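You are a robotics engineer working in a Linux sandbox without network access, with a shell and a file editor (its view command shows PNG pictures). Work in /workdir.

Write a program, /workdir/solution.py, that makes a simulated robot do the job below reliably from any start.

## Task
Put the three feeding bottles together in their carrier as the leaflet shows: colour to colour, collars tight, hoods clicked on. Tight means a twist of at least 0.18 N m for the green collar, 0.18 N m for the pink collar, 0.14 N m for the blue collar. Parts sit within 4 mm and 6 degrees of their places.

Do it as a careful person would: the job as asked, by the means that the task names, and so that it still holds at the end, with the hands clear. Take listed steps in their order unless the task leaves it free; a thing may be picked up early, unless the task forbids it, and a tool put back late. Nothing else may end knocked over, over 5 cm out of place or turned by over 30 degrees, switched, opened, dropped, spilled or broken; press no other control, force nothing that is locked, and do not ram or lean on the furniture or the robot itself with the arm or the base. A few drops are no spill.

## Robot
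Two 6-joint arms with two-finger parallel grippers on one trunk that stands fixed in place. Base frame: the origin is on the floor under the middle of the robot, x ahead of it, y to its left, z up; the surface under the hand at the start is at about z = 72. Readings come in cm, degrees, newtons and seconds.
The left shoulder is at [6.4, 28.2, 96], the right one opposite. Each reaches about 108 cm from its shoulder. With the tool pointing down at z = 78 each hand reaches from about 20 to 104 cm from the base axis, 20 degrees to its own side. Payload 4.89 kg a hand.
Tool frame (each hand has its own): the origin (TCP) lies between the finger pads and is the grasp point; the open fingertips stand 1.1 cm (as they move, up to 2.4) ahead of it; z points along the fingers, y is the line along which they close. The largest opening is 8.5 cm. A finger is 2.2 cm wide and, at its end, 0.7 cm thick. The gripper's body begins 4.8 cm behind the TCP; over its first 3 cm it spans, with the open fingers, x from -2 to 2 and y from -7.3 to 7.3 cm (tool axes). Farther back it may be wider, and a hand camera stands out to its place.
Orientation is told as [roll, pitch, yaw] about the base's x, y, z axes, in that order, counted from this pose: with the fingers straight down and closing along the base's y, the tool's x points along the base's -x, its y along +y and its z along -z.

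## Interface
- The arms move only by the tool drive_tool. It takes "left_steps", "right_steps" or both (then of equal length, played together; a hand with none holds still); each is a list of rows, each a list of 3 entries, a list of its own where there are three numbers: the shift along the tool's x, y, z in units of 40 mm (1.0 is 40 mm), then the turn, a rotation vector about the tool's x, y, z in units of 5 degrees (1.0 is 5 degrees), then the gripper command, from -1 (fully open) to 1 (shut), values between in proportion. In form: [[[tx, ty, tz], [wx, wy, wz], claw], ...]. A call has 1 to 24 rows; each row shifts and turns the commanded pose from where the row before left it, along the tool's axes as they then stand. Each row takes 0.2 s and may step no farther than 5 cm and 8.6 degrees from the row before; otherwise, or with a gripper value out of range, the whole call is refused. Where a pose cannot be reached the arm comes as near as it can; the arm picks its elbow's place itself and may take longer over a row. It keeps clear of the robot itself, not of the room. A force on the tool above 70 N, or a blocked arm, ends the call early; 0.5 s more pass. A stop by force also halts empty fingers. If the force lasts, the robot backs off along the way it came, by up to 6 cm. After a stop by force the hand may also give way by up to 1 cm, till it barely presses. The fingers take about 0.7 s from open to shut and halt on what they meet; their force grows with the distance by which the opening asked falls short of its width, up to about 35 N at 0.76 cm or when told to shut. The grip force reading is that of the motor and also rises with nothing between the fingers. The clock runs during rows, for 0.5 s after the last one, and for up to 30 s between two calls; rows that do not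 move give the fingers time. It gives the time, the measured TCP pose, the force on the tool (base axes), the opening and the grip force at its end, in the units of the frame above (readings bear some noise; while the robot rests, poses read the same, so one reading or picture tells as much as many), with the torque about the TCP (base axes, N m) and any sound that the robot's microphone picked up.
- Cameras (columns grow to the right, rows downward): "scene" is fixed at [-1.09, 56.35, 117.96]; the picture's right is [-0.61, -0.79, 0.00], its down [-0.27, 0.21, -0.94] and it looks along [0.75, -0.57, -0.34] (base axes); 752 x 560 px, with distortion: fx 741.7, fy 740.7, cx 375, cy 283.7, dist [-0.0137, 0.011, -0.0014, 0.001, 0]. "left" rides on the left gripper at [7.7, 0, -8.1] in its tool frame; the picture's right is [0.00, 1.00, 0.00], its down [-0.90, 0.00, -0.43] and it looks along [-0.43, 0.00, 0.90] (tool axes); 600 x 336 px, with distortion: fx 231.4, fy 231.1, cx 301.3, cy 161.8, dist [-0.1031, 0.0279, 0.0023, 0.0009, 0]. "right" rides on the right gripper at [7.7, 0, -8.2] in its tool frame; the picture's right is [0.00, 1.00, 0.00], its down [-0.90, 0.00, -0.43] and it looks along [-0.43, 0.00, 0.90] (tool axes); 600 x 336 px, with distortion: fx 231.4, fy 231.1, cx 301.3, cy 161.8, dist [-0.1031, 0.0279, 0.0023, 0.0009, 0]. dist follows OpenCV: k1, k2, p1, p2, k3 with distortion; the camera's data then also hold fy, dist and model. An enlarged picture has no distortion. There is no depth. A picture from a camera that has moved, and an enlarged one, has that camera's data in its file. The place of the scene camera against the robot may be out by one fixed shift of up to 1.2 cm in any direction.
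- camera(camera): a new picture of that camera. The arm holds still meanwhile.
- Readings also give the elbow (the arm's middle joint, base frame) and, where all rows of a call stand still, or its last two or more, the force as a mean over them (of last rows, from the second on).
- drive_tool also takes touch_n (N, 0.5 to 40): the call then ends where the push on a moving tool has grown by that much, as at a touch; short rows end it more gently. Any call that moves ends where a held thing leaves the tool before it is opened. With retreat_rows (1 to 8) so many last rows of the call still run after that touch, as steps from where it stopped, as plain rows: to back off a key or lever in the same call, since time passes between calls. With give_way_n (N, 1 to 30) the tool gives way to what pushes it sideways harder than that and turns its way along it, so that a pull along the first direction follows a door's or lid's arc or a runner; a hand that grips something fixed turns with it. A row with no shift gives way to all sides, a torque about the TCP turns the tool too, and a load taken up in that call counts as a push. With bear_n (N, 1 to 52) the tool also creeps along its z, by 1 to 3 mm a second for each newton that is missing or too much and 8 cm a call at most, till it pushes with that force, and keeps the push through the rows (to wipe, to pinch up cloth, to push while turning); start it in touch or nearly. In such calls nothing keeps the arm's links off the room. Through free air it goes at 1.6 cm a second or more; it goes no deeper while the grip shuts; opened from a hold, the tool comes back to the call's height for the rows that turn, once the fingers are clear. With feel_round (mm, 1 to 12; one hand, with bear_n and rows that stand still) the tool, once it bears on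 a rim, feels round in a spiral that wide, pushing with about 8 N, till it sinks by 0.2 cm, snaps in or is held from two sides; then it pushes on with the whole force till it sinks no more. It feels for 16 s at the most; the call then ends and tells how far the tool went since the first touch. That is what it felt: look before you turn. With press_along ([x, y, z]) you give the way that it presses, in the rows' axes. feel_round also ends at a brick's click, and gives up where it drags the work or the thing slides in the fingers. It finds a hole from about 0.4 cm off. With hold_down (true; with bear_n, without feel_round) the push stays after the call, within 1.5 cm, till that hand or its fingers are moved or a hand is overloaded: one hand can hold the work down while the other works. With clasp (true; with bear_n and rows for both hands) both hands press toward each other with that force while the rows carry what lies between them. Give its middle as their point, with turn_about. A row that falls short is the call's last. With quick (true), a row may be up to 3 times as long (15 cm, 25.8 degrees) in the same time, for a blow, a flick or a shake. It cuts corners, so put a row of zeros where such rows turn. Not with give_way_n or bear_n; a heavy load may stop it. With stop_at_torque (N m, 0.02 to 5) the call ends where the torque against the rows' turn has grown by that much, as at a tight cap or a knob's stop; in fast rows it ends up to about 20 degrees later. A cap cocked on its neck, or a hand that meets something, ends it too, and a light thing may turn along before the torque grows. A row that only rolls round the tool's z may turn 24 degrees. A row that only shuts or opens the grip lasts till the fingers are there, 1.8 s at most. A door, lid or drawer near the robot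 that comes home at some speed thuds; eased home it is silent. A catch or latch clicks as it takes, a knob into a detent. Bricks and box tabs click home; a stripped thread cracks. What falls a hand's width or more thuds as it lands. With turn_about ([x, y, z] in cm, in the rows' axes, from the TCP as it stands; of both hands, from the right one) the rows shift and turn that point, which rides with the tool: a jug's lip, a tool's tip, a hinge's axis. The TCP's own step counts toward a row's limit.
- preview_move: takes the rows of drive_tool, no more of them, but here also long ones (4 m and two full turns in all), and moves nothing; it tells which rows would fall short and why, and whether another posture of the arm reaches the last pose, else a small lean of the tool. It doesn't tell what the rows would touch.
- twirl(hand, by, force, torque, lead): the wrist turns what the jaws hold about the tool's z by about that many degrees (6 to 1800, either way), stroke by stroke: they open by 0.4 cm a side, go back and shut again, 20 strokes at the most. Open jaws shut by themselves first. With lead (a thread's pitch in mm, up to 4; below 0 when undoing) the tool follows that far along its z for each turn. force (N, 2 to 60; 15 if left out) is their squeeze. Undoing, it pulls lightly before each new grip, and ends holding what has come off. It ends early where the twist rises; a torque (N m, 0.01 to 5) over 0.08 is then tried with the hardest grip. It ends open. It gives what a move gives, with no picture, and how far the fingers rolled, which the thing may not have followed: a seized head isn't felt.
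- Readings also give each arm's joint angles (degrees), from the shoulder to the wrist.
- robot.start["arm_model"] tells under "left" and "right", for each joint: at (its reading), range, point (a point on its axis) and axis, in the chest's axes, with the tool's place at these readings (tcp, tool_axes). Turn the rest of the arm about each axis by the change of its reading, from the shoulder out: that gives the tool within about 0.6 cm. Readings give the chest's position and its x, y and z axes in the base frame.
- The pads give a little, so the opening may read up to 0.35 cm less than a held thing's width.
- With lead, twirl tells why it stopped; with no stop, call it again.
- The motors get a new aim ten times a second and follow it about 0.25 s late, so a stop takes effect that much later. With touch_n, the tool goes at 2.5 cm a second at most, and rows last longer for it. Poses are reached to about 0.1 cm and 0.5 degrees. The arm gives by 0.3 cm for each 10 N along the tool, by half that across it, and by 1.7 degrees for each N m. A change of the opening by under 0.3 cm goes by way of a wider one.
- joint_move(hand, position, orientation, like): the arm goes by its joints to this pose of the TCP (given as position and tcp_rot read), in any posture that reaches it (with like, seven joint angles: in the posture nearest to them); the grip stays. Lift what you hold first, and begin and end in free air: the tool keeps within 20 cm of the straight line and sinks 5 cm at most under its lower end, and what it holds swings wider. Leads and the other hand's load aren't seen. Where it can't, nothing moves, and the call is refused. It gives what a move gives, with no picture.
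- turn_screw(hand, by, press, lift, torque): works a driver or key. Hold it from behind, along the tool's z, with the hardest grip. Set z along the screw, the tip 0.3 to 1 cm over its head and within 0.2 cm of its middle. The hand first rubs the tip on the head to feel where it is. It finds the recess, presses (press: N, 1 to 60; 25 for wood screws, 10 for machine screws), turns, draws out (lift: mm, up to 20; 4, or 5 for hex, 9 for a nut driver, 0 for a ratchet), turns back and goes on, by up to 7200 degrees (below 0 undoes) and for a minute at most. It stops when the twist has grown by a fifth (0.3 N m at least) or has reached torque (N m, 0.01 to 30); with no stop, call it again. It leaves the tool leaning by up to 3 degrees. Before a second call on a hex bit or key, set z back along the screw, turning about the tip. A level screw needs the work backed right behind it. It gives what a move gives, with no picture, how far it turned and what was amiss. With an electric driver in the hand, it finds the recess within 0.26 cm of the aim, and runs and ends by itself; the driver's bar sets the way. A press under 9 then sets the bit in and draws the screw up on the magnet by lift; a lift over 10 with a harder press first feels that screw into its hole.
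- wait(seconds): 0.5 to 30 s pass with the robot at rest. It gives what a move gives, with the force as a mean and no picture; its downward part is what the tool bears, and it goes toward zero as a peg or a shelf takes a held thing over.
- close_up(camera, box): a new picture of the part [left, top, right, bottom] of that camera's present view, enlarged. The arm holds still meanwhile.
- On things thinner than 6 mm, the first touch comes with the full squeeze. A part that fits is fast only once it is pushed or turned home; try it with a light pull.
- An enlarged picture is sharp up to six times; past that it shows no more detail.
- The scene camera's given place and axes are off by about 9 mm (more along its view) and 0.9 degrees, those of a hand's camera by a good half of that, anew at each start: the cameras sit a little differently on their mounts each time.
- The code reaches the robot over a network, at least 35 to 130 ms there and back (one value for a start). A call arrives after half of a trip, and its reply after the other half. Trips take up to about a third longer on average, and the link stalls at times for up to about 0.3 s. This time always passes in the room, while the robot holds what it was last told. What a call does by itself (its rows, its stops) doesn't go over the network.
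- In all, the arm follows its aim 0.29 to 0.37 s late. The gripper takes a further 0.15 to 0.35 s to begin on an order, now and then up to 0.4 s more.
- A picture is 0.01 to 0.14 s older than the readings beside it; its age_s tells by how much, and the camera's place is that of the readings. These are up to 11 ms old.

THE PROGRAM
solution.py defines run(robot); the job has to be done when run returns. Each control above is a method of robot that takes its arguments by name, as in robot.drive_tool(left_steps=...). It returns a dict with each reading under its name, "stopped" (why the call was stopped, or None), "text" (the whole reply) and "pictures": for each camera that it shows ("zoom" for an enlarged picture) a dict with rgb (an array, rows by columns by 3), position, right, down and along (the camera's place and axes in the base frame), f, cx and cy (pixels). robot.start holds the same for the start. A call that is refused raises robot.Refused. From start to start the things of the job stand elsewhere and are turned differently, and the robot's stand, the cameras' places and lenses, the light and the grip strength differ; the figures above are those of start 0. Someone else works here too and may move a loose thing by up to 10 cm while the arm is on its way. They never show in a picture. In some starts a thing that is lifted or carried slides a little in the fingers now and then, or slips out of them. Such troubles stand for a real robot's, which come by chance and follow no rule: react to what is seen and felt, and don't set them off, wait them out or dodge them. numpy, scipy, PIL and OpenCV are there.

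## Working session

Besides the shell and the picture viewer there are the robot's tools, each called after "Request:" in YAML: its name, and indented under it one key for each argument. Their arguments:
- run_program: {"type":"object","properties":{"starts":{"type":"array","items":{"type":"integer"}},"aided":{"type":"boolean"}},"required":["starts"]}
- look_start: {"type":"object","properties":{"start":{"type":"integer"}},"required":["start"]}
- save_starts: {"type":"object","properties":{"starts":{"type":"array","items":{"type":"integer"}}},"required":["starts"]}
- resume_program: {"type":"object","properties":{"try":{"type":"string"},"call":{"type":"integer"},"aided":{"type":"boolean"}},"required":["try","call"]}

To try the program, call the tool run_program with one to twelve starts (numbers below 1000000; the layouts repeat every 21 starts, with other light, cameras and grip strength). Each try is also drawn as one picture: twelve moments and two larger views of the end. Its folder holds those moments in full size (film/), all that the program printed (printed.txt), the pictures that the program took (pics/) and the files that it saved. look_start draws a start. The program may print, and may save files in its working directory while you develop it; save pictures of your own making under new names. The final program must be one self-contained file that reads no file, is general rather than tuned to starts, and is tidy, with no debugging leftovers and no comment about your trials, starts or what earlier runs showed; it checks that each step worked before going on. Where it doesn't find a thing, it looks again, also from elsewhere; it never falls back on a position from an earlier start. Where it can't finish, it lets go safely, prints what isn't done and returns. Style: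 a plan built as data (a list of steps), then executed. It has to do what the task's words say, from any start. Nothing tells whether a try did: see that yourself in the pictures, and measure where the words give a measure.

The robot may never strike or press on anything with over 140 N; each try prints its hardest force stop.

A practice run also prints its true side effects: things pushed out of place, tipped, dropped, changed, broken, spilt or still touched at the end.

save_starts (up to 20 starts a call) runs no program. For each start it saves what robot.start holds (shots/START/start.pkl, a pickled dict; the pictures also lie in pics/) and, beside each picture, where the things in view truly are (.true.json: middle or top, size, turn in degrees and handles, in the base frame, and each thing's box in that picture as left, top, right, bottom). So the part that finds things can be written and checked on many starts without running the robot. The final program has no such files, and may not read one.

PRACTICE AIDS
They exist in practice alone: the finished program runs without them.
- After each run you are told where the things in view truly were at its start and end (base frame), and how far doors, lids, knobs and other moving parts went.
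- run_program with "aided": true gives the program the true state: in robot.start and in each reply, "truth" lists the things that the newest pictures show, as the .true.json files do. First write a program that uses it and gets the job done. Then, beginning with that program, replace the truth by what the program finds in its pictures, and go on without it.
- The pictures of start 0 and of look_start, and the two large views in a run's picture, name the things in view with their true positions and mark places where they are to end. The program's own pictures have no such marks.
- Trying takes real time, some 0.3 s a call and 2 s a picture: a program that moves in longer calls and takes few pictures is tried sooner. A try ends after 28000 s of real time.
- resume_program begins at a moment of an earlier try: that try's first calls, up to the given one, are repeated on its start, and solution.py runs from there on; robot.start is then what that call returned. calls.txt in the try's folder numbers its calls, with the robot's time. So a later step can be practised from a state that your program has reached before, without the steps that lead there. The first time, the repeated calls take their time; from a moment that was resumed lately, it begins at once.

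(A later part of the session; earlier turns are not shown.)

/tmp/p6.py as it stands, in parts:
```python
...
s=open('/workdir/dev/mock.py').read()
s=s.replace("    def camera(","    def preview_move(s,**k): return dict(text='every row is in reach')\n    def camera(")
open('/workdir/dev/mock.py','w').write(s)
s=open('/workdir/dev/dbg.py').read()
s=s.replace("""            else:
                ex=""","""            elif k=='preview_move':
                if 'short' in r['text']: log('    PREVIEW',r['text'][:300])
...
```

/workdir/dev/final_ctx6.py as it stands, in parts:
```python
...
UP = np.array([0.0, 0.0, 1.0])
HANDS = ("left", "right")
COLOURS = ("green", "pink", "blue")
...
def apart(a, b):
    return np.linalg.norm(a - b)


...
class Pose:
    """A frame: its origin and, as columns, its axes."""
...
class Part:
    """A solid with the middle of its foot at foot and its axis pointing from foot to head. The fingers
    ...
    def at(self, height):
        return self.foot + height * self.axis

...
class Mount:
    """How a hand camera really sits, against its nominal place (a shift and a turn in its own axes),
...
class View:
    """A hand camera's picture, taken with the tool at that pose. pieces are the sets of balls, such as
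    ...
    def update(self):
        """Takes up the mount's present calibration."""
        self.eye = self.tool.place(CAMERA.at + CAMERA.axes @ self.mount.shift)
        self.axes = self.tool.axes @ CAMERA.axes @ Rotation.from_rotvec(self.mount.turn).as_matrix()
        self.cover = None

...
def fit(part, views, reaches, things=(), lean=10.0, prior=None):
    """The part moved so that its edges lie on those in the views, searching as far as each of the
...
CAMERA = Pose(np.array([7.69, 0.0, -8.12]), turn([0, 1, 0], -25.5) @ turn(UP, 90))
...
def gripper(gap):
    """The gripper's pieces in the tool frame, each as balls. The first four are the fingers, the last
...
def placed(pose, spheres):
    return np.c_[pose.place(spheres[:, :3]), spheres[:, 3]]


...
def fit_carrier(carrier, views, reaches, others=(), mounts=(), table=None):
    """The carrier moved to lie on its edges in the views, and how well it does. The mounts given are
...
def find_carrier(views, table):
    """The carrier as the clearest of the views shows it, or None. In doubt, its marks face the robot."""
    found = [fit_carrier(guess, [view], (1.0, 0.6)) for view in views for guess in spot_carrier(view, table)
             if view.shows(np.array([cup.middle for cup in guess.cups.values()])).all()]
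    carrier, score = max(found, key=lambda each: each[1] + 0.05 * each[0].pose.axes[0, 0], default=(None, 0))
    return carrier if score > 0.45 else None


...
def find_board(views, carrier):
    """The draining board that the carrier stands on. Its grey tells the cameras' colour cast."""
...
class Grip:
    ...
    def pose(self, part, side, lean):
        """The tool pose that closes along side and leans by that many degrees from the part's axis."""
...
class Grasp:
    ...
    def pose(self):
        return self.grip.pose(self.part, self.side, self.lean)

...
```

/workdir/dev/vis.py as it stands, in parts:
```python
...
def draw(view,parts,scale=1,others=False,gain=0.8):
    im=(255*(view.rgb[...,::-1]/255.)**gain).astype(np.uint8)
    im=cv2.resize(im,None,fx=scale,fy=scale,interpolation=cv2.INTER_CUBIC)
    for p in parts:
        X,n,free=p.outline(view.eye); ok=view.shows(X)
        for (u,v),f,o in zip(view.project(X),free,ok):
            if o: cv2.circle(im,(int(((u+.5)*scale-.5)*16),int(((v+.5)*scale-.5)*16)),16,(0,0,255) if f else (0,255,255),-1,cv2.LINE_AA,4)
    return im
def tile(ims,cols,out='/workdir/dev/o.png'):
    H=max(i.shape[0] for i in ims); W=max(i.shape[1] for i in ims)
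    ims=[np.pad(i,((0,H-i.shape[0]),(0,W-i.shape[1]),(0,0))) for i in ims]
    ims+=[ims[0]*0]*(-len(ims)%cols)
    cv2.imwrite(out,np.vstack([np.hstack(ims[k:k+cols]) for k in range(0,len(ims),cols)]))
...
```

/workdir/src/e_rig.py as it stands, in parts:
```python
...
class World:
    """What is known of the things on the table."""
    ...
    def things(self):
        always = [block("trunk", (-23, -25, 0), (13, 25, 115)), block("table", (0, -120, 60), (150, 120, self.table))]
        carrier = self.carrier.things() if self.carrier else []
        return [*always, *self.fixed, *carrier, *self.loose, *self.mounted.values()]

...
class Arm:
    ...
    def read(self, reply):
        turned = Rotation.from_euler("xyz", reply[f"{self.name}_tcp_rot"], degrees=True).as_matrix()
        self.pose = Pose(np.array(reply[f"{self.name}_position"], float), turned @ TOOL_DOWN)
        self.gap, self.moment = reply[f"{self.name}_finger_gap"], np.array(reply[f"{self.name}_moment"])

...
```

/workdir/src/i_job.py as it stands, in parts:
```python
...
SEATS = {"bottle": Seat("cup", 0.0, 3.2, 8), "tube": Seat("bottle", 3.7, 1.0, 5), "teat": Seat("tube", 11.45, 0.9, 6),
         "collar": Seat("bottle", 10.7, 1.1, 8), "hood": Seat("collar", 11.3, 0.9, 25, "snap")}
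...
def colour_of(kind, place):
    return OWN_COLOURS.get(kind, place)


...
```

```bash
cd /workdir; cat src/e_rig.py; sed -n 1,60p src/d_body.py
```

```text
# ---------------------------------------------------------------- moving

TOOL_DOWN = np.diag([-1.0, 1.0, -1.0])
PARKED = {hand: Pose(np.array([42.0, 55.0 * SIDE[hand], 106.0]), TOOL_DOWN) for hand in HANDS}
ROOMY = 2.5
GROUND = ("table", "board")


class World:
    """What is known of the things on the table."""

    def __init__(self):
        self.table = 72.0
        self.carrier = self.board = None
        self.fixed, self.loose, self.mounted = [], [], {}

    def things(self):
        always = [block("trunk", (-23, -25, 0), (13, 25, 115)), block("table", (0, -120, 60), (150, 120, self.table))]
        carrier = self.carrier.things() if self.carrier else []
        return [*always, *self.fixed, *carrier, *self.loose, *self.mounted.values()]

    def stack(self, colour):
        """The cup of that colour and what is in it."""
        return [self.carrier.cups[colour]] + [part for (_, place), part in self.mounted.items() if place == colour]

    def distances(self, spheres):
        """The distance of the spheres from each thing that is near them."""
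        points, radii, things = spheres[:, :3], spheres[:, 3], self.things()
        near = cdist([thing.middle for thing in things], points) - radii < [[thing.size + ROOMY] for thing in things]
        return {thing: (thing.distance(points[close]) - radii[close]).min()
                for thing, close in zip(things, near) if close.any()}

    def room(self, spheres):
        return min(ROOMY + 0.5, *self.distances(spheres).values())

    def ground(self, points):
        """The height of the board or the table under the points."""
        over = np.all(np.abs(self.board.pose.local(points)[..., :2]) < self.board.extent[:2] / 2, axis=-1)
        return np.where(over, self.board.pose.at[2], self.table)

    def lowest(self, part):
        """The point of the part that is nearest to the ground under it."""
        points = part.surface(0.4)
        return points[np.argmin(points[:, 2] - self.ground(points))]

    def perched(self, part):
        """Whether the part is on something other than the table and the board."""
        point = self.lowest(part)
        return point[2] > self.ground(point) + 0.35

    def loose_top(self):
        """The height under which a loose thing may stand anywhere."""
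        return max([part.surface()[:, 2].max() for part in self.loose], default=self.table)


class Arm:
    """One arm: its readings, the pose and opening last asked of it, and what it holds (in the tool frame)."""

    def __init__(self, name, start):
        self.name, self.mount, self.lens, self.load = name, Mount(), start["pictures"][name], None
        self.read(start)
        self.aim, self.asked, self.grip, self.way_out = self.pose, OPEN, None, 0.0

    def read(self, reply):
        turned = Rotation.from_euler("xyz", reply[f"{self.name}_tcp_rot"], degrees=True).as_matrix()
        self.pose = Pose(np.array(reply[f"{self.name}_position"], float), turned @ TOOL_DOWN)
        self.gap, self.moment = reply[f"{self.name}_finger_gap"], np.array(reply[f"{self.name}_moment"])

    def holds(self):
        """Whether something keeps the fingers from the opening asked."""
        return self.gap > self.asked + 0.17

    def hull(self, pose):
        return hull(self.name, pose, max(self.gap, self.asked), self.load)

    def body(self):
        return body(self.name, self.pose, max(self.gap, self.asked), self.load)


class Rig:
    """The robot's arms and cameras."""

    def __init__(self, robot, world):
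        self.robot, self.world = robot, world
        self.arms = [Arm(hand, robot.start) for hand in HANDS]
        self.heard = ""

    def other(self, arm):
        return self.arms[1 - self.arms.index(arm)]

    def drive(self, arm, aims, preview=False, **options):
        """Plays the aims, one to a row; each is a pose or an opening. Tells whether the move was stopped."""
        for first in range(0, len(aims), 24):
            rows = []
            for aim in aims[first:first + 24]:
                pose, arm.asked = (aim, arm.asked) if isinstance(aim, Pose) else (arm.aim, float(np.clip(aim, 0, OPEN)))
                twist = Rotation.from_matrix(arm.aim.axes.T @ pose.axes).as_rotvec(degrees=True)
                rows.append([(arm.aim.local(pose.at) / 4).tolist(), (twist / 5).round(9).tolist(), 1 - 2 * arm.asked / OPEN])
                arm.aim = pose
            steps = {f"{arm.name}_steps": rows}
            if preview and "fall short" in self.robot.preview_move(**steps)["text"]:
                raise Trouble(f"the {arm.name} hand's way is out of reach")
            reply = self.robot.drive_tool(**steps, **options)
            self.heard += " ".join(line for line in reply["text"].splitlines() if line.startswith("heard"))
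            for each in self.arms:
                each.read(reply)
            if reply["stopped"]:
                arm.aim = arm.pose
            for each in self.arms:
                if each.load and not each.holds():
                    name, each.load = each.load.name, None
                    raise Changed(f"the {name} has left the fingers")
            if reply["stopped"]:
                return True
        return False

    def feel_in(self, arm, force):
        """Presses the load down, feeling round for the way in."""
        self.drive(arm, [arm.aim] * 3, bear_n=force, feel_round=3, press_along=(-UP @ arm.aim.axes).tolist())
        arm.aim = arm.pose

    def shift(self, arm, goal, step=2.0, rest=1, **options):
        """Goes straight to the goal and rests there for some rows. Tells whether the move was stopped."""
        return self.drive(arm, glide(arm.name, arm.aim, goal, step) + [goal] * rest, **options)

    def settle(self, arm, goal, tolerance=0.06):
        """Takes out what is left between the tool, which is in free air, and the goal."""
        for _ in range(3):
            if apart(arm.pose.at, goal.at) < tolerance and np.abs(arm.pose.axes - goal.axes).max() < tolerance / 6:
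                return
            arm.aim = arm.pose
            if self.shift(arm, goal):
                raise Trouble(f"the {arm.name} hand was stopped")

    def room(self, arm, poses):
        """The least distance of the arm, at these poses, from the things and from the other arm."""
        if min(posture(arm.name, pose).spare for pose in poses) < 0:
            return -np.inf
        hulls, other = [arm.hull(pose) for pose in poses], self.other(arm).body()
        return min(self.world.room(np.concatenate(hulls)), *(distance_between(each, other) for each in hulls))

    def route(self, arm, goal):
        """The lowest free way to the goal (up, across and down), or None."""
        ends = (arm.aim, goal)
        wanted = [min(self.room(arm, [end]) - 0.3, ROOMY - 1) for end in ends]
        floor = self.world.loose_top() + 1 if apart(goal.at[:2], arm.aim.at[:2]) > 5 else self.world.table
        ways = []
        for height in np.arange(min(end.at[2] for end in ends), 122, 3.0):
            above = [end.shifted(UP * max(height - end.at[2], 0)) for end in ends]
            legs = [glide(arm.name, a, b) for a, b in zip((ends[0], *above), (*above, goal))]
            crossing = above[:1] + legs[1]
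            lowest = min((spheres[:, 2] - spheres[:, 3]).min() for spheres in map(arm.hull, crossing))
            rooms = np.array([self.room(arm, poses) for poses in (legs[0], crossing, legs[2])])
            path = [pose for leg, rise in zip(legs, (above[0].at[2] - ends[0].at[2], 1, above[1].at[2] - goal.at[2]))
                    if rise > 0 for pose in leg + leg[-1:]]
            if lowest >= floor and np.all(rooms >= [wanted[0], ROOMY, wanted[1]]):
                return path
            if rooms.min() >= max(min(0.2, *wanted), -1.0):
                ways.append((rooms.min() + rooms[1] + min(lowest - floor, 0) / 4, path))
        return max(ways, key=lambda way: way[0], default=(0, None))[1]

    def travel(self, arm, goal, gap=None, alone=True):
        """Goes to the goal through free air, if need be by way of its parking place. If alone, the other
        arm is parked first."""
        if alone:
            self.park(self.other(arm))
        if gap is not None:
            arm.asked = gap
        route = self.route(arm, goal)
        if route is None and goal is not PARKED[arm.name]:
            self.travel(arm, PARKED[arm.name], alone=False)
            route = self.route(arm, goal)
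        if route is None:
            raise Trouble(f"the {arm.name} hand has no free way")
        if self.drive(arm, route + [goal], preview=True):
            raise Changed(f"the {arm.name} hand was stopped on its way")
        self.settle(arm, goal, 0.5)
        if apart(arm.pose.at, goal.at) > 1:
            raise Trouble(f"the {arm.name} hand fell short")

    def park(self, arm):
        """Takes the arm out of the way; the other one goes first if it hems this one in."""
        if apart(arm.aim.at, PARKED[arm.name].at) > 1:
            for each in [arm] if self.route(arm, PARKED[arm.name]) else [self.other(arm), arm]:
                self.travel(each, PARKED[each.name], alone=False)

    def view_from(self, arm, eye, target, yaw):
        """Takes the camera to eye or, failing that, to the nearest free place toward the robot or higher up."""
        for back, rise in sorted(product(range(0, 25, 4), range(0, 17, 4)), key=sum):
            goal = camera_pose(eye + [-back, 0, rise], target, yaw)
            if self.world.room(arm.hull(goal)) >= ROOMY and posture(arm.name, goal).spare > 10:
                return self.travel(arm, goal)
        raise Trouble(f"the {arm.name} camera has no place to look from")

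    def look(self, arm, target=None, radius=None, at_load=False):
        """A picture from the arm's camera; with a target, enlarged to show that radius about it."""
        if target is None:
            picture = self.robot.camera(camera=arm.name)["pictures"][arm.name]
        else:
            whole = View(arm.lens, arm.mount, arm.pose)
            half = whole.size / 2 * np.clip(2 * radius / whole.pixel_size(target) / whole.size[1], 1 / 6, 1)
            middle = np.clip(whole.project(target), half, whole.size - half)
            box = np.r_[middle - half, middle + half].astype(int).tolist()
            picture = self.robot.close_up(camera=arm.name, box=box)["pictures"]["zoom"]
        pieces = [placed(each.pose, piece) for each in self.arms if apart(each.pose.at, arm.pose.at) < 45
                  for piece in gripper(round(each.gap, 1))[:-4 if each is arm else None]
                  + skin(None if at_load else each.load)]
        return View(picture, arm.mount, arm.pose, pieces)


# ---------------------------------------------------------------- the robot's body

OPEN = 8.5
SIDE = {"left": 1, "right": -1}
CAMERA = Pose(np.array([7.69, 0.0, -8.12]), turn([0, 1, 0], -25.5) @ turn(UP, 90))


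def fingertip(gap):
    """How far the fingertips stand ahead of the TCP."""
    return np.sqrt(5.715 ** 2 - (3.73 - (OPEN - gap) / 2) ** 2) - 3.23


def balls(corner, edges, radius, spacing):
    """Balls (x, y, z, radius) that fill the box spanned by the edges from the corner."""
    points = np.array([corner], float)
    for edge in np.array(edges, float):
        shares = np.linspace(0, 1, int(np.ceil(np.linalg.norm(edge) / spacing)) + 1)
        points = (points[:, None] + shares[:, None] * edge).reshape(-1, 3)
    return np.c_[points, np.full(len(points), radius)]


@cache
def gripper(gap):
    """The gripper's pieces in the tool frame, each as balls. The first four are the fingers, the last
    four the pieces behind the camera."""
    half, tip = gap / 2, fingertip(gap)
    joint, elbow = np.array([0, half + 0.8, tip - 4.3]), np.array([0, half + 2.6, tip - 5.0])
    knuckle = np.array([0, *(np.interp(gap, [1.2, 5.2, 8.5], path) for path in ([5.8, 6.2, 6.6], [-6.6, -7.7, -8.7]))])
    root, motor = np.array([0, 1.3, -7.7]), np.array([0, 3.1, -8.4])

    def link(a, b, width):
        return balls(a - [width, 0, 0], [b - a, (2 * width, 0, 0)], 0.65, 0.9)

    finger = [balls((-0.85, half + 0.36, tip - 0.3), [(1.7, 0, 0), (0, 0, -3.2)], 0.36, 0.6),
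              balls((-0.7, half + 0.9, tip - 1.05), [(1.4, 0, 0), (0, 0, -2.7)], 0.5, 0.7),
              link(joint, root, 1.3), link(joint, elbow, 0.8), link(elbow, knuckle, 0.8), link(knuckle, motor, 0.8)]
    return [piece * [1, side, 1, 1] for piece in finger for side in (1, -1)] + [
        balls((-1.0, -1.8, -5.7), [(2.0, 0, 0), (0, 3.6, 0)], 0.95, 1.0),
        balls((0, -2.4, -8.0), [(0, 4.8, 0)], 2.1, 1.6),
        balls((-4.5, -0.6, -9.1), [(0, 1.2, 0), (0, 0, -2.2)], 1.0, 1.2),
        balls((7.4, -1.5, -9.0), [(1.7, 0, 0), (0, 3.0, 0), (0, 0, -1.7)], 1.0, 1.7),
        balls((3.8, 0, -12.0), [(3.2, 0, 1.4)], 1.6, 1.6),
        balls((0, 0, -12.2), [(0, 0, -12.0)], 4.2, 3.0)]


@dataclass
class Posture:
    """How an arm stands at a tool pose. spare is how many degrees are left until a joint is at its end or
    the arm meets itself; lower and upper are the arm below and above the elbow, as balls."""
    roll: float
    spare: float
    lower: np.ndarray
    upper: np.ndarray


def arm_plane(hand, at, pointing):
    """The shoulder, the wrist, the normal of the arm's plane, and the axis of the second wrist joint."""
    shoulder, wrist = np.array([6.0, 42.0 * SIDE[hand], 96.0]), at - 24.2 * pointing
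    out = np.hypot(*(wrist - shoulder)[:2])
    normal = heading(bearing(wrist - shoulder) + SIDE[hand] * np.degrees(np.arcsin(13.4 / max(out, 13.4))) + 90)
```

```bash
cd /workdir; cat src/f_find.py; sed -n 130,244p src/b_shapes.py; cat dev/dbg.py
```

```text
# ---------------------------------------------------------------- finding the fixtures

def level_grid(low, high, z, cell):
    x, y = np.meshgrid(np.arange(low[0], high[0], cell), np.arange(low[1], high[1], cell), indexing="ij")
    return np.stack([x, y, np.full_like(x, z)], -1)


def peaks(score, count, width):
    """The indices of the highest local maxima."""
    found = np.argwhere(score == ndimage.maximum_filter(score, width))
    return [tuple(index) for index in found[np.argsort(-score[tuple(found.T)])[:count]]]


def spot_carrier(view, table):
    """Where the carrier may stand, by the rows of three colour marks in the picture."""
    grid = level_grid((20, -60), (105, 60), table + Carrier.RISE, 0.3)
    colours, seen = view.sample(grid), view.shows(grid)
    marks = {}
    for colour in COLOURS:
        tint = colours @ np.array(TINTS[colour], np.float32)
        contrast = cv2.GaussianBlur(tint, None, 1.5) - cv2.morphologyEx(tint, cv2.MORPH_OPEN, np.ones((11, 11)))
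        contrast = np.where(seen, cv2.GaussianBlur(contrast, None, 1.5), 0)
        marks[colour] = [grid[index] for index in peaks(contrast, 15, 9) if contrast[index] > 0.15]
    for order in permutations(COLOURS):
        for first, middle, last in product(*(marks[colour] for colour in order)):
            if abs(apart(first, last) - 2 * Carrier.PITCH) < 1.3 and apart(middle, (first + last) / 2) < 0.7:
                axes = turn(UP, bearing(first - last) - 90)
                yield Carrier(Pose((first + middle + last) / 3 + Carrier.MARKS * axes[:, 0], axes), order)


def fit_carrier(carrier, views, reaches, others=(), mounts=(), table=None):
    """The carrier moved to lie on its edges in the views, and how well it does. The mounts given are
    calibrated along with it; its height then follows the pictures too, starting from the table's."""
    score = 0.0
    for reach in reaches:
        cups = list(carrier.cups.values())
        features = carrier.dots + (cups if reach < 0.6 else [])
        edges = [Edges(feature, view, reach, [thing for thing in (*cups, *others) if thing is not feature])
                 for view in views for feature in features if view.shows(feature.foot[None])[0]]
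        edges, slopes = [e for e in edges if e.count > 8], []
        if not edges:
            return carrier, 0.0
        for e in edges:
            camera = -np.c_[e.normals @ e.view.axes, np.cross(e.points - e.view.eye, e.normals) @ e.view.axes]
            slopes.append(np.column_stack([e.normals, np.cross(e.points - carrier.pose.at, e.normals) @ UP]
                                          + [camera * (mount is e.view.mount) for mount in mounts]))
        tolerances = np.r_[50, 50, 0.3 if mounts else 1e-3, 5, [0.5, 0.5, 0.5, 0.01, 0.01, 0.01] * len(mounts)]
        wrong = np.concatenate([[0, 0, carrier.pose.at[2] - table - Carrier.RISE if mounts else 0, 0]]
                               + [np.r_[mount.shift, mount.turn] for mount in mounts])
        change, score = best_change(edges, slopes, tolerances, np.diag(tolerances ** -2.0), -wrong / tolerances ** 2,
                                    search=False, widths=(6, 4, 2, 1) if reach > 0.4 else (2, 1.5, 1))
        axes = turn(UP, np.degrees(change[3])) @ carrier.pose.axes
        carrier = replace(carrier, pose=Pose(carrier.pose.at + change[:3], axes))
        for mount, step in zip(mounts, change[4:].reshape(-1, 6)):
            mount.shift, mount.turn = mount.shift + step[:3], mount.turn + step[3:]
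        for view in views:
            view.update()
    return carrier, score


def find_carrier(views, table):
    """The carrier as the clearest of the views shows it, or None. In doubt, its marks face the robot."""
    found = [fit_carrier(guess, [view], (1.0, 0.6)) for view in views for guess in spot_carrier(view, table)
             if view.shows(np.array([cup.middle for cup in guess.cups.values()])).all()]
    carrier, score = max(found, key=lambda each: each[1] + 0.05 * each[0].pose.axes[0, 0], default=(None, 0))
    return carrier if score > 0.45 else None


def fit_slab(slab, views, reaches):
    """The slab slid and turned on the table to lie on its edges in the views, and how well it does."""
    for reach in reaches:
        edges = [e for e in (Edges(slab, view, reach) for view in views) if e.count > 4]
        if not edges:
            return slab, 0.0
        slopes = [np.c_[e.normals[:, :2], np.cross(e.points - slab.pose.at, e.normals) @ UP] for e in edges]
        change, score = best_change(edges, slopes, np.array([0.5, 0.5, 0.015]) * reach, np.zeros((3, 3)))
        pose = slab.pose.turned(turn(UP, np.degrees(change[2])), slab.pose.at).shifted([*change[:2], 0])
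        slab = replace(slab, pose=pose)
    return slab, score


def find_pegs(views, board):
    """The three pegs, at whichever end of the board they show."""
    ends = [[Part("peg", "grey", board.pose.place([-9 * end, y * end, 0])) for y in (17, 24.5, 32)] for end in (1, -1)]
    return max(ends, key=lambda pegs: sum(fit(peg, views, (0.5,), lean=0).score for peg in pegs))


def find_board(views, carrier):
    """The draining board that the carrier stands on. Its grey tells the cameras' colour cast."""
    guess = Slab("board", "slate", Pose(carrier.pose.place([-6.0, 0, -0.6]), carrier.pose.axes), np.array([30.0, 74.0, 1.0]))
    board = fit_slab(guess, views, (8, 3, 1.5, 0.8))[0]
    patch = board.pose.place(level_grid((-14, -36), (14, 36), 0, 1.5).reshape(1, -1, 3))
    for mount in {view.mount for view in views}:
        samples = [view.sample(patch)[view.shows(patch)] for view in views if view.mount is mount]
        mount.grey = np.median(np.concatenate(samples), axis=0)
    return board


def find_leaflet(views, carrier):
    """The leaflet, which leans back behind the carrier, with its stand."""
    leaning, extent = carrier.pose.axes @ turn([0, 1, 0], -63.2), np.array([29.7, 42.0, 0.2])
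    guesses = [Slab("leaflet", "paper", Pose(carrier.pose.place([x, y, 13.25 - Carrier.RISE]), leaning), extent)
               for x, y in product((19, 27), (-24, -12, 0, 12, 24))]
    face = max((fit_slab(guess, views, (10, 5, 2.5, 1.2)) for guess in guesses), key=lambda each: each[1])[0]
    return replace(face, extent=face.extent + [0, 0, 17])


        z = offset @ self.axis
        return self.solid.distance(np.sqrt(np.maximum(np.einsum("...i,...i", offset, offset) - z * z, 0)), z)

    def outline(self, eye):
        """Edge points seen from eye, their outward normals, and whether each lies against the background."""
        z = (eye - self.foot) @ self.axis
        side = eye - self.at(z)
        r = np.linalg.norm(side)
        towards = side / r if r > 1e-6 else across(self.axis)[0]
        frame = np.array([towards, np.cross(self.axis, towards), self.axis])
        points, _, normals, free = self.solid.outline(r, z)
        return self.foot + points @ frame @ (np.eye(3) - np.outer(self.pinch, self.pinch)), normals @ frame, free

    def hides(self, points, eye):
        """Which of the points this part hides from eye."""
        rays = unit(eye - points)
        along = np.sum((self.middle - points) * rays, -1)
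        size = self.size
        near = (np.linalg.norm(points + along[:, None] * rays - self.middle, axis=-1) < size) & (along > -size)
        hidden = np.zeros(len(points), bool)
        if near.any():
            steps = np.maximum(along[near] + np.arange(-size, size, 0.2)[:, None], 0.3)
            hidden[near] = (self.distance(points[near] + steps[..., None] * rays[near]) < 0.05).any(axis=0)
        return hidden

    def surface(self, spacing=0.6):
        """Points spread over the outside."""
        first, second = across(self.axis)
        rings = []
        for corner, side in zip(self.solid.section, self.solid.sides):
            for r, z in corner + side * np.arange(0, 1, spacing / np.linalg.norm(side))[:, None]:
                t = np.linspace(0, 2 * np.pi, int(2 * np.pi * r / spacing) + 1, endpoint=False)[:, None]
                rings.append(self.at(z) + r * (np.cos(t) * first + np.sin(t) * second))
        return np.concatenate(rings)


@dataclass
class Dot:
    """One of the oval colour marks on the carrier."""
    colour: str
    foot: np.ndarray
    frame: np.ndarray
    kind = "dot"
    HALF_AXES = np.array([0.93, 1.5, 0.0])

    def outline(self, eye):
        circle = np.array([heading(degrees) for degrees in range(0, 360, 8)])
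        points = self.foot + circle * self.HALF_AXES @ self.frame.T
        outward = circle * self.HALF_AXES[[1, 0, 2]] @ self.frame.T
        normals = np.cross(np.cross(UP, outward), eye - points)
        return points, unit(normals), np.ones(len(points), bool)


@dataclass(eq=False)
class Slab:
    """A box that lies below its face; the face's middle and normal are the origin and z of pose."""
    kind: str
    colour: str
    pose: Pose
    extent: np.ndarray

    @property
    def middle(self):
        return self.pose.place([0, 0, -self.extent[2] / 2])

    @property
    def size(self):
        return np.linalg.norm(self.extent) / 2

    def distance(self, points):
        excess = np.abs((points - self.middle) @ self.pose.axes) - self.extent / 2
        return np.linalg.norm(np.maximum(excess, 0), axis=-1) + np.minimum(excess.max(axis=-1), 0)

    def surface(self):
        """Points along the rims of the face and the back."""
        shares = np.array(list(product(np.linspace(-0.5, 0.5, 9), np.linspace(-0.5, 0.5, 9), (0, -1))))
        return self.pose.place(shares[np.abs(shares[:, :2]).max(axis=1) == 0.5] * self.extent)

    def outline(self, eye, spacing=1.0):
        points, tangents = [], []
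        for out, sign in product((0, 1), (1, -1)):
            outward, along = sign * np.eye(3)[out], np.eye(3)[1 - out]
            flank_seen = self.pose.local(eye) @ outward > self.extent[out] / 2
            for t in np.arange(2 - self.extent[1 - out] / 2, self.extent[1 - out] / 2 - 2, spacing):
                points.append((outward / 2 - UP * flank_seen) * self.extent + t * along)
                tangents.append(np.cross(UP, outward))
        points = self.pose.place(points)
        normals = np.cross(np.array(tangents) @ self.pose.axes.T, eye - points)
        return points, unit(normals), np.ones(len(points), bool)


def block(kind, low, high):
    """A box along the base's axes."""
    low, high = np.array(low, float), np.array(high, float)
    return Slab(kind, "grey", Pose(np.r_[(low + high)[:2] / 2, high[2]], np.eye(3)), high - low)


@dataclass(eq=False)
class Carrier:
    """The origin of pose is on the floor of the middle cup and its x points away from the colour marks.
    colours run against its y."""
    pose: Pose
    colours: tuple
    PITCH, MARKS, RISE = 8.2, 4.5, 1.6

    def __post_init__(self):
        places = {colour: self.PITCH * (1 - i) for i, colour in enumerate(self.colours)}
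        self.cups = {colour: Part("cup", "grey", self.pose.place([0, y, 0])) for colour, y in places.items()}
        self.dots = [Dot(colour, self.pose.place([-self.MARKS, y, 0.04]), self.pose.axes) for colour, y in places.items()]
        self.plate = Slab("plate", "white", Pose(self.pose.place([-0.6, 0, 0]), self.pose.axes), np.array([10.3, 27, 0.6]))

    def things(self):
        return [self.plate, *self.cups.values()]



# ---- development logging
import pickle, time
RESUME=None
LOG=open('log.txt','w'); VIEWS=[]; TRUTH={}
def log(*a): print(*a,file=LOG,flush=True)
def r2(x): return np.round(x,2).tolist()
def terr(p):
    n=p.kind if p.kind in('teat','tube') else p.colour
    C=[t for t in TRUTH.get('now') or [] if n in t['name'] and t['name'].split()[-1]==p.kind]
    if not C: return ''
    t=min(C,key=lambda t:apart(np.array(t['centre']),p.middle))
    return f"ERR {r2(p.middle-t['centre'])} tilt {p.tilt:.1f}/{t['tilt']}"
class Spy:
    def __init__(s,r): s.r=r; s.start=r.start; s.n=0; s.t=0
    def __getattr__(s,k):
        f=getattr(s.r,k)
        if not callable(f) or isinstance(f,type): return f
        def g(**kw):
            t0=time.time(); r=f(**kw); WALL[k]+=time.time()-t0; s.n+=1; s.t=r.get('time',s.t)
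            if k in('camera','close_up'): TRUTH['now']=(r.get('truth') or [])+(TRUTH['last'] if TRUTH.get('n')==s.n-1 else []); TRUTH['last']=r.get('truth') or []; TRUTH['n']=s.n; TRUTH['pic']=r['pictures'].get('zoom') or r['pictures'][kw['camera']]
            elif k=='preview_move':
                if 'short' in r['text']: log('    PREVIEW',r['text'][:300])
            else:
                ex=[l[:110] for l in r['text'].split('\n') if not l.startswith(('left_','right_','chest','time')) and 'joints allow a turn' not in l and l.strip()]
                h='left' if 'left_steps' in kw else 'right'; o={a:b for a,b in kw.items() if 'steps' not in a and a!='press_along'}
                if ex or VERB: log('    #',s.n,h,o,r[h+'_position'],'gap',r[h+'_finger_gap'],'F',r[h+'_ft_force'],'M',r[h+'_moment'],ex)
            return r
        return g
VERB=False; WALL=Counter(); SET=[]
def wrap(cls,name,show):
    f=getattr(cls,name)
    def g(*a,**k):
        r=f(*a,**k)
        m=show(r,*a[1:],**k)
        if m is not None: log(f'  {name} #{SPY.n} t{SPY.t:.0f}',m)
        return r
    g.__name__=name; setattr(cls,name,g)
_fit=fit; _look=Rig.look; LAST={}
def fit(part,views,*a,**k):
    r=_fit(part,views,*a,**k); LAST['fit']=r
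    if len(views)<3: VIEWS.append(dict(n=SPY.n,who=__import__('sys')._getframe(1).f_code.co_name,guess=(part.kind,part.colour,part.foot,part.axis,0,part.pinch),got=(r.foot,r.axis,r.score),views=[v.rec for v in views],truth=TRUTH.get('now')))
    return r
def look(s,arm,*a,**k):
    v=_look(s,arm,*a,**k); pic=dict(TRUTH['pic']); pic['rgb']=cv2.imencode('.jpg',pic['rgb'],[1,97])[1]
    v.rec=dict(n=SPY.n,hand=arm.name,pic=pic,pose=(arm.pose.at,arm.pose.axes),gap=arm.gap,pieces=[p.astype(np.float32) for p in v.pieces],zoom=bool(a)); ALL.append(v.rec)
    return v
Rig.look=look; ALL=[]
wrap(Job,'sight_loose',lambda r,p,v:f'{r.name} sc {r.score:.2f} d {r2(r.middle-p.middle)} {terr(r)}')
wrap(Job,'sight_standing',lambda r,p,v:f'{r.name} sc {r.score:.2f} d {r2(r.middle-p.middle)} {terr(r)}')
wrap(Job,'sight_load',lambda r,a:f"gap {a.gap} sc {LAST['fit'].score:.2f} change {r:.2f} {terr(a.pose.carried(a.load))}")
wrap(Job,'inspect',lambda r,s:f'{r.name} sc {r.score:.2f} d {r2(r.middle-s.middle)} {terr(r)}')
wrap(Job,'lower',lambda r,a,g,s:f'{r} short {a.pose.carried(a.load).foot[2]-s.foot[2]:.2f} off {r2((a.pose.at-g.at)[:2])} F {r2(a.force)} gap {a.gap}')
_feel=Rig.feel_in
def feel(s,a,f):
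    p=a.pose.at; _feel(s,a,f); log('  feel moved',r2(a.pose.at-p))
Rig.feel_in=feel
wrap(Job,'close_on',lambda _,r,w:f'{r.arm.name} w{r.grip.width} gap {r.arm.gap} lean {r.lean}')
wrap(Job,'screw_down',lambda r,t,an,p:f'{r} turned {JOB.turned[p]}')
wrap(Job,'stroke',lambda r,a,s,an,t:f'{r} {an} M {r2(a.moment)} F {r2(a.force)}' if r[1] or VERB else None)
wrap(Job,'find_parts',lambda r,v:' '.join(f'{p.kind[:2]}{p.score:.2f}' for p in JOB.world.loose))
_note=Job.note
def note(s,t): log(f'TROUBLE #{SPY.n}',t); _note(s,t)
Job.note=note
_init=Job.__init__
def state(j): return dict(world=j.world,arms=[{k:v for k,v in a.__dict__.items() if k!='lens'} for a in j.rig.arms],job={k:v for k,v in j.__dict__.items() if k not in('world','rig','tried')})
def plain(x,memo):
    if id(x) in memo: return memo[id(x)]
    if isinstance(x,dict): return {k:plain(v,memo) for k,v in x.items()}
    if isinstance(x,(list,tuple)): return type(x)(plain(v,memo) for v in x)
    if type(x).__name__ in('World','Part','Pose','Slab','Dot','Carrier','Mount','Grip'): memo[id(x)]=o={'__c':type(x).__name__}; o['d']=plain(x.__dict__,memo); return o
    return x
def fancy(x,memo):
    if isinstance(x,dict) and '__c' in x:
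        if id(x) not in memo: memo[id(x)]=o=object.__new__(globals()[x['__c']]); o.__dict__.update(fancy(x['d'],memo))
        return memo[id(x)]
    if isinstance(x,dict): return {k:fancy(v,memo) for k,v in x.items()}
    if isinstance(x,(list,tuple)): return type(x)(fancy(v,memo) for v in x)
    return x
STATES={}
def snap():
    STATES[SPY.n]=pickle.loads(pickle.dumps(plain(state(JOB),{})))
def before(name):
    f=getattr(Job,name)
    def g(*a,**k): snap(); log(f'>{name} #{SPY.n}',*[x for x in a[1:] if isinstance(x,str)]); return f(*a,**k)
    g.__name__=name; setattr(Job,name,g); return f,g
_m=dict(before(n) for n in('put','tighten','survey','set_aside','make_room','clear_space'))
PLAN=[replace(s,action=_m[s.action]) for s in PLAN]
_settle=Rig.settle
def settle(s,arm,goal,*a):
    e=apart(arm.pose.at,goal.at); n=SPY.n; _settle(s,arm,goal,*a); SET.append((__import__('sys')._getframe(1).f_code.co_name,a,round(e,2),round(apart(arm.pose.at,goal.at),2),SPY.n-n))
Rig.settle=settle
def init(s,r):
    global JOB; JOB=s
    if RESUME:
        r.start=dict(r.start,pictures=pickle.load(open('/workdir/shots/0/start.pkl','rb'))['pictures'])
    _init(s,r)
    if RESUME:
        D=pickle.load(open(f'/workdir/runs/{RESUME[0]}/fits.pkl','rb')); S=fancy(D['states'][RESUME[1]],{}); SPY.n=RESUME[1]
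        s.world.__dict__.update(S['world'].__dict__); s.__dict__.update(S['job'])
        for a,d,l in zip(s.rig.arms,S['arms'],D['lens']): a.__dict__.update(d); a.lens=l; a.read(r.start)
Job.__init__=init
_run=run
def run(robot):
    global SPY; SPY=Spy(robot); t=time.process_time()
    try: _run(SPY)
    finally:
        log('cpu',round(time.process_time()-t),'calls',SPY.n,'time',SPY.t)
        log('wall',{k:round(v) for k,v in WALL.items()})
        pickle.dump(dict(states=STATES,lens=[a.lens for a in JOB.rig.arms],settles=SET,fits=VIEWS,all=ALL,mounts={a.name:(a.mount.shift,a.mount.turn,a.mount.grey) for a in JOB.rig.arms}),open('fits.pkl','wb'))
_read=Arm.read
def read(s,r): _read(s,r); s.force=np.array(r[f'{s.name}_ft_force'])
Arm.read=read
```

```bash
cd /workdir; cat > dev/rp.py <<'EOF'
# offline replay from a run's saved pictures (no dbg needed)
exec(open('/workdir/dev/vis.py').read())
import os
def pics(run):
    out=[]
    for f in sorted(glob.glob(f'/workdir/runs/{run}/pics/*.png')):
        b=os.path.basename(f)[:-4]; n,c=b.split('_')
        if c=='scene': continue
        out.append((int(n),c,f,json.load(open(f[:-4]+'.json'))))
    return out
def tool_of(j):
    ax=np.array([j['right'],j['down'],j['along']]).T; u,_,v=np.linalg.svd(ax); ax=u@v
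    T=ax@CAMERA.axes.T
    return Pose(np.array(j['position'])-T@CAMERA.at,T)
def mkview(rec,mount,gap=8.5):
    n,c,f,j=rec; p=dict(j); p['rgb']=cv2.imread(f)[...,::-1].copy(); P=tool_of(j)
    v=View(p,mount,P,[placed(P,q) for q in gripper(gap)[:-4]]); v.n=n; return v
def calibrated(run):
    R=pics(run); M={h:Mount() for h in HANDS}; hand=None; views=[]; zooms=[]; cnt=0
    for r in R[2:]:
        if r[1]!='zoom': hand=r[1]; cnt+=1
        if cnt>17: break
        (zooms if r[1]=='zoom' else views).append(mkview(r,M[hand]))
    c=find_carrier(views[:1],72.0)
    c,score=fit_carrier(c,zooms[:36],(2,1.2,0.7,0.4,0.25,0.2),mounts=list(M.values()),table=72.0)
    for v in views: v.update()
    b=find_board(views,c)
    return {r[0]:r for r in R if r[0]},M,c,score
EOF
cat > /tmp/a.py <<'EOF'
exec(open('/workdir/dev/rp.py').read())
R,M,c,sc=calibrated('026_start1027'); print(sc,c.pose.at,{h:(m.shift,m.turn) for h,m in M.items()})
w=World(); w.carrier=c
seat=lambda k,p: Part(k,colour_of(k,p),c.cups[p].foot+SEATS[k].height*UP)
for p in COLOURS: w.mounted['bottle',p]=seat('bottle',p)
w.mounted['tube','green']=seat('tube','green'); s=w.mounted['tube','pink']=seat('tube','pink')
ims=[]
for a,b in((291,292),(437,438)):
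    V=[mkview(R[a],M['left'],4.5),mkview(R[b],M['right'])]
    if a==437: w.mounted['tube','blue']=seat('tube','blue')
    for dx in (0,.03,-.03,.06,-.06):
        s.foot[:2]=c.cups['pink'].foot[:2]+dx
        r=fit(s,V,(1.0,0.5,0.25),w.things(),lean=5); print(a,dx,r.score,r.middle-s.middle,r.at(7.6)-s.at(7.6),r.tilt)
    ims+=[draw(v,[r]) for v in V]
tile(ims,2)
EOF
python3 /tmp/a.py
```

```text
0.5333696282033344 [59.457  6.969 73.547] {'left': (array([-0.558,  0.253,  0.763]), array([-0.004,  0.001,  0.   ])), 'right': (array([ 0.148,  0.151, -0.525]), array([-0.005,  0.002,  0.001]))}
291 0 0.5015510311910262 [ 0.059 -0.02  -0.024] [ 0.039 -0.066 -0.024] 0.8869165996205296
291 0.03 0.5037161376939212 [ 0.031 -0.052 -0.026] [ 0.009 -0.092 -0.026] 0.8048744997442069
291 -0.03 0.5028789227083749 [ 0.086  0.001 -0.022] [ 0.068 -0.041 -0.022] 0.8082992043628309
291 0.06 0.4974503115723263 [ 0.    -0.089 -0.021] [-0.021 -0.132 -0.022] 0.8521715231502345
291 -0.06 0.5021936621921678 [ 0.123  0.038 -0.026] [ 0.099 -0.003 -0.027] 0.8419703141921536
437 0 0.5198921685035005 [ 0.099 -0.12  -0.016] [ 0.089 -0.124 -0.016] 0.19327008767509157
437 0.03 0.5205763009614792 [ 0.075 -0.145 -0.017] [ 0.059 -0.155 -0.017] 0.32836600429928015
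437 -0.03 0.5203066458965957 [ 0.129 -0.09  -0.016] [ 0.119 -0.094 -0.016] 0.19807137006606124
437 0.06 0.5190569385832573 [ 0.042 -0.18  -0.018] [ 0.029 -0.182 -0.018] 0.2206925816210122
437 -0.06 0.5201452917443328 [ 0.159 -0.059 -0.017] [ 0.149 -0.064 -0.017] 0.18650922981249407
```

View /workdir/dev/o.png

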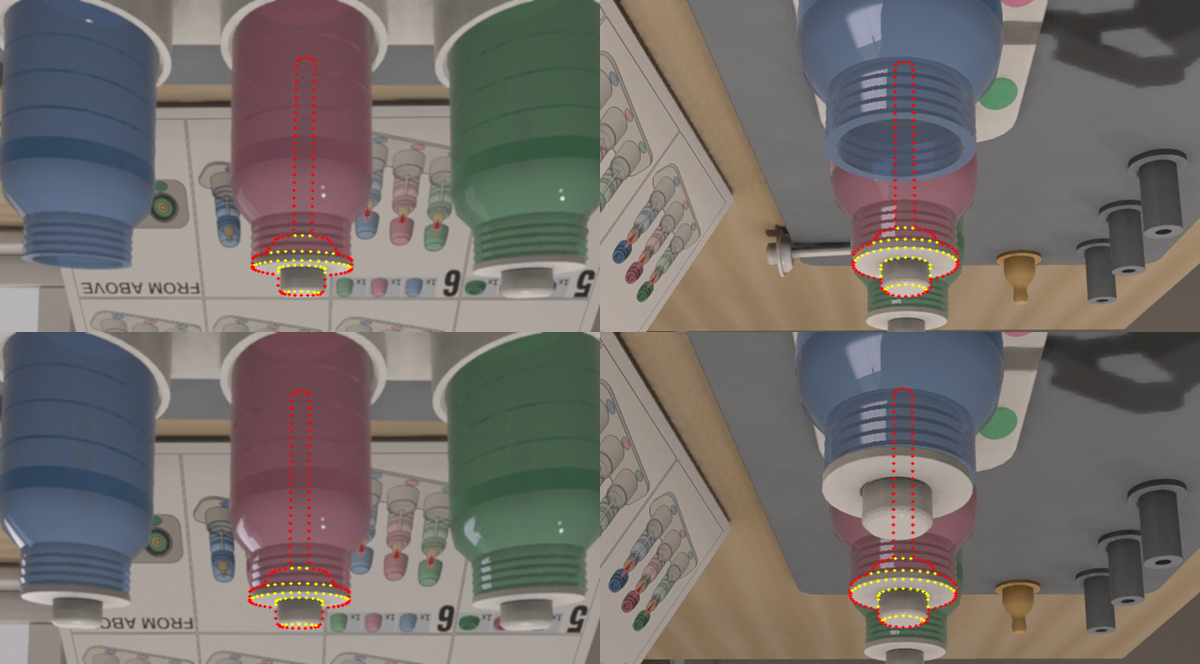

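```bash
cd /workdir; cat > /tmp/a.py <<'EOF'
exec(open('/workdir/dev/rp.py').read())
R,M,c,sc=calibrated('026_start1027')
w=World(); w.carrier=c
seat=lambda k,p: Part(k,colour_of(k,p),c.cups[p].foot+SEATS[k].height*UP)
for p in COLOURS: w.mounted['bottle',p]=seat('bottle',p)
w.mounted['tube','green']=seat('tube','green'); s=w.mounted['tube','pink']=seat('tube','pink')
V=[mkview(R[291],M['left'],4.5),mkview(R[292],M['right'])]
rng=np.random.default_rng(1); bad=[]; bad2=0
for i in range(150):
    s.foot[:]=c.cups['pink'].foot+[.06,-.03,3.7]+rng.normal(size=3)*[.08,.08,.03]
    r=fit(s,V,(1.0,0.5,0.25),w.things(),lean=5)
    r2=max((r,fit(s,V,(0.4,0.2),w.things(),lean=2)),key=lambda p:p.score)
    f=lambda r:r.score<.2 or apart(r.middle,s.middle)>.45 or r.tilt>7
    bad2+=f(r2)
    if f(r): bad.append(r); print(round(r.score,2),r.middle-s.middle,r.at(7.6)-s.at(7.6),round(r.tilt,1),'|',round(r2.score,2))
print(len(bad),bad2)
if bad: tile([draw(v,bad[:1]) for v in V],2)
EOF
python3 /tmp/a.py | tail -20
```

```text
0.45 [ 0.129  0.49  -0.202] [ 0.109  0.379 -0.204] 2.0 | 0.5
0.45 [ 0.137  0.5   -0.199] [ 0.115  0.386 -0.201] 2.0 | 0.5
0.44 [-0.305  0.719  0.042] [ 0.08   0.073 -0.046] 13.4 | 0.5
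3 0
```

```bash
cd /workdir; cat dev/st.py; ls runs | grep -E "^02[2-5]" | tr '\n' ' '; echo; cat runs/02[3-5]_*/log.txt | grep -E "TROUBLE" | sed -E 's/#[0-9]+ //; s/(green|pink|blue|white|amber) //' | sort | uniq -c | sort -rn
```

```text
# load_state(run,n) -> Job with the state logged before call n
exec(open('/workdir/dev/vis.py').read())
sys.path.insert(0,'/workdir/dev'); from mock import Mock
_d=open('/workdir/dev/dbg.py').read(); exec(_d[_d.index('def fancy'):_d.index('STATES={}')])
@cache
def load_run(run): return pickle.load(open(glob.glob(f'/workdir/runs/{run}*/fits.pkl')[0],'rb'))
def load_state(run,n):
    D=load_run(run); n=max(k for k in D['states'] if k<=n); S=fancy(D['states'][n],{}); j=Job(Mock(0))
    j.world.__dict__.update(S['world'].__dict__); j.__dict__.update(S['job'])
    for a,d,l in zip(j.rig.arms,S['arms'],D['lens']): a.__dict__.update(d); a.lens=l
    return j
def rec_view(j,r):
    p=dict(r['pic']); p['rgb']=cv2.imdecode(p['rgb'],1); return View(p,j.rig.arms[HANDS.index(r['hand'])].mount,Pose(*r['pose']),r['pieces'])
022_start0 022_start1 023_start10 023_start12 023_start13 023_start15 023_start17 023_start18 023_start19 023_start6 024_start21 024_start22 024_start23 024_start25 024_start26 024_start28 024_start30 024_start36 024_start37 024_start39 025_start24 025_start27 025_start29 025_start31 025_start32 025_start33 025_start38 025_start49 
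     11 TROUBLE there is no way to bring the tube to its place
      7 TROUBLE there is no way to bring the bottle to its place
      3 TROUBLE the tube needs another grasp
      2 TROUBLE the teat is not where it was
      2 TROUBLE the fingers missed the collar
      2 TROUBLE the collar stopped short of its place
      1 TROUBLE the teat needs another grasp
      1 TROUBLE the teat has left the fingers
      1 TROUBLE the hood is not where it was
      1 TROUBLE the collar needs another grasp
      1 TROUBLE the bottle has left the fingers
```

```bash
cd /workdir; python3 - <<'EOF'
import glob,os,json
R=sorted(glob.glob('runs/026_start1026/pics/*.png'))
L=[os.path.basename(f)[:-4] for f in R]
print(' '.join(L[-110:]))
EOF
```

```text
309_right 310_zoom 312_zoom 320_zoom 325_zoom 326_zoom 327_zoom 336_zoom 337_zoom 345_left 346_zoom 348_zoom 358_zoom 363_zoom 364_zoom 365_zoom 373_zoom 374_zoom 382_left 383_zoom 385_zoom 397_zoom 402_zoom 403_zoom 404_zoom 412_zoom 413_zoom 420_right 421_zoom 423_zoom 433_zoom 437_zoom 438_zoom 439_zoom 446_zoom 447_zoom 455_left 456_zoom 458_zoom 468_zoom 475_zoom 476_zoom 477_zoom 485_zoom 486_zoom 495_left 496_zoom 498_zoom 506_zoom 510_zoom 511_zoom 512_zoom 523_zoom 524_zoom 533_right 534_zoom 536_zoom 547_zoom 551_zoom 552_zoom 553_zoom 562_zoom 563_zoom 568_right 569_zoom 571_zoom 581_zoom 586_zoom 587_zoom 588_zoom 597_zoom 598_zoom 605_zoom 614_zoom 676_right 677_zoom 682_left 685_left 688_left 691_left 696_right 699_right 702_right 705_right 711_zoom 720_zoom 790_right 791_zoom 800_zoom 866_right 867_zoom 869_zoom 879_zoom 883_zoom 884_zoom 885_zoom 898_right 899_zoom 901_zoom 912_zoom 916_zoom 917_zoom 918_zoom 931_right 932_zoom 934_zoom 941_zoom 945_zoom 946_zoom 947_zoom
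```

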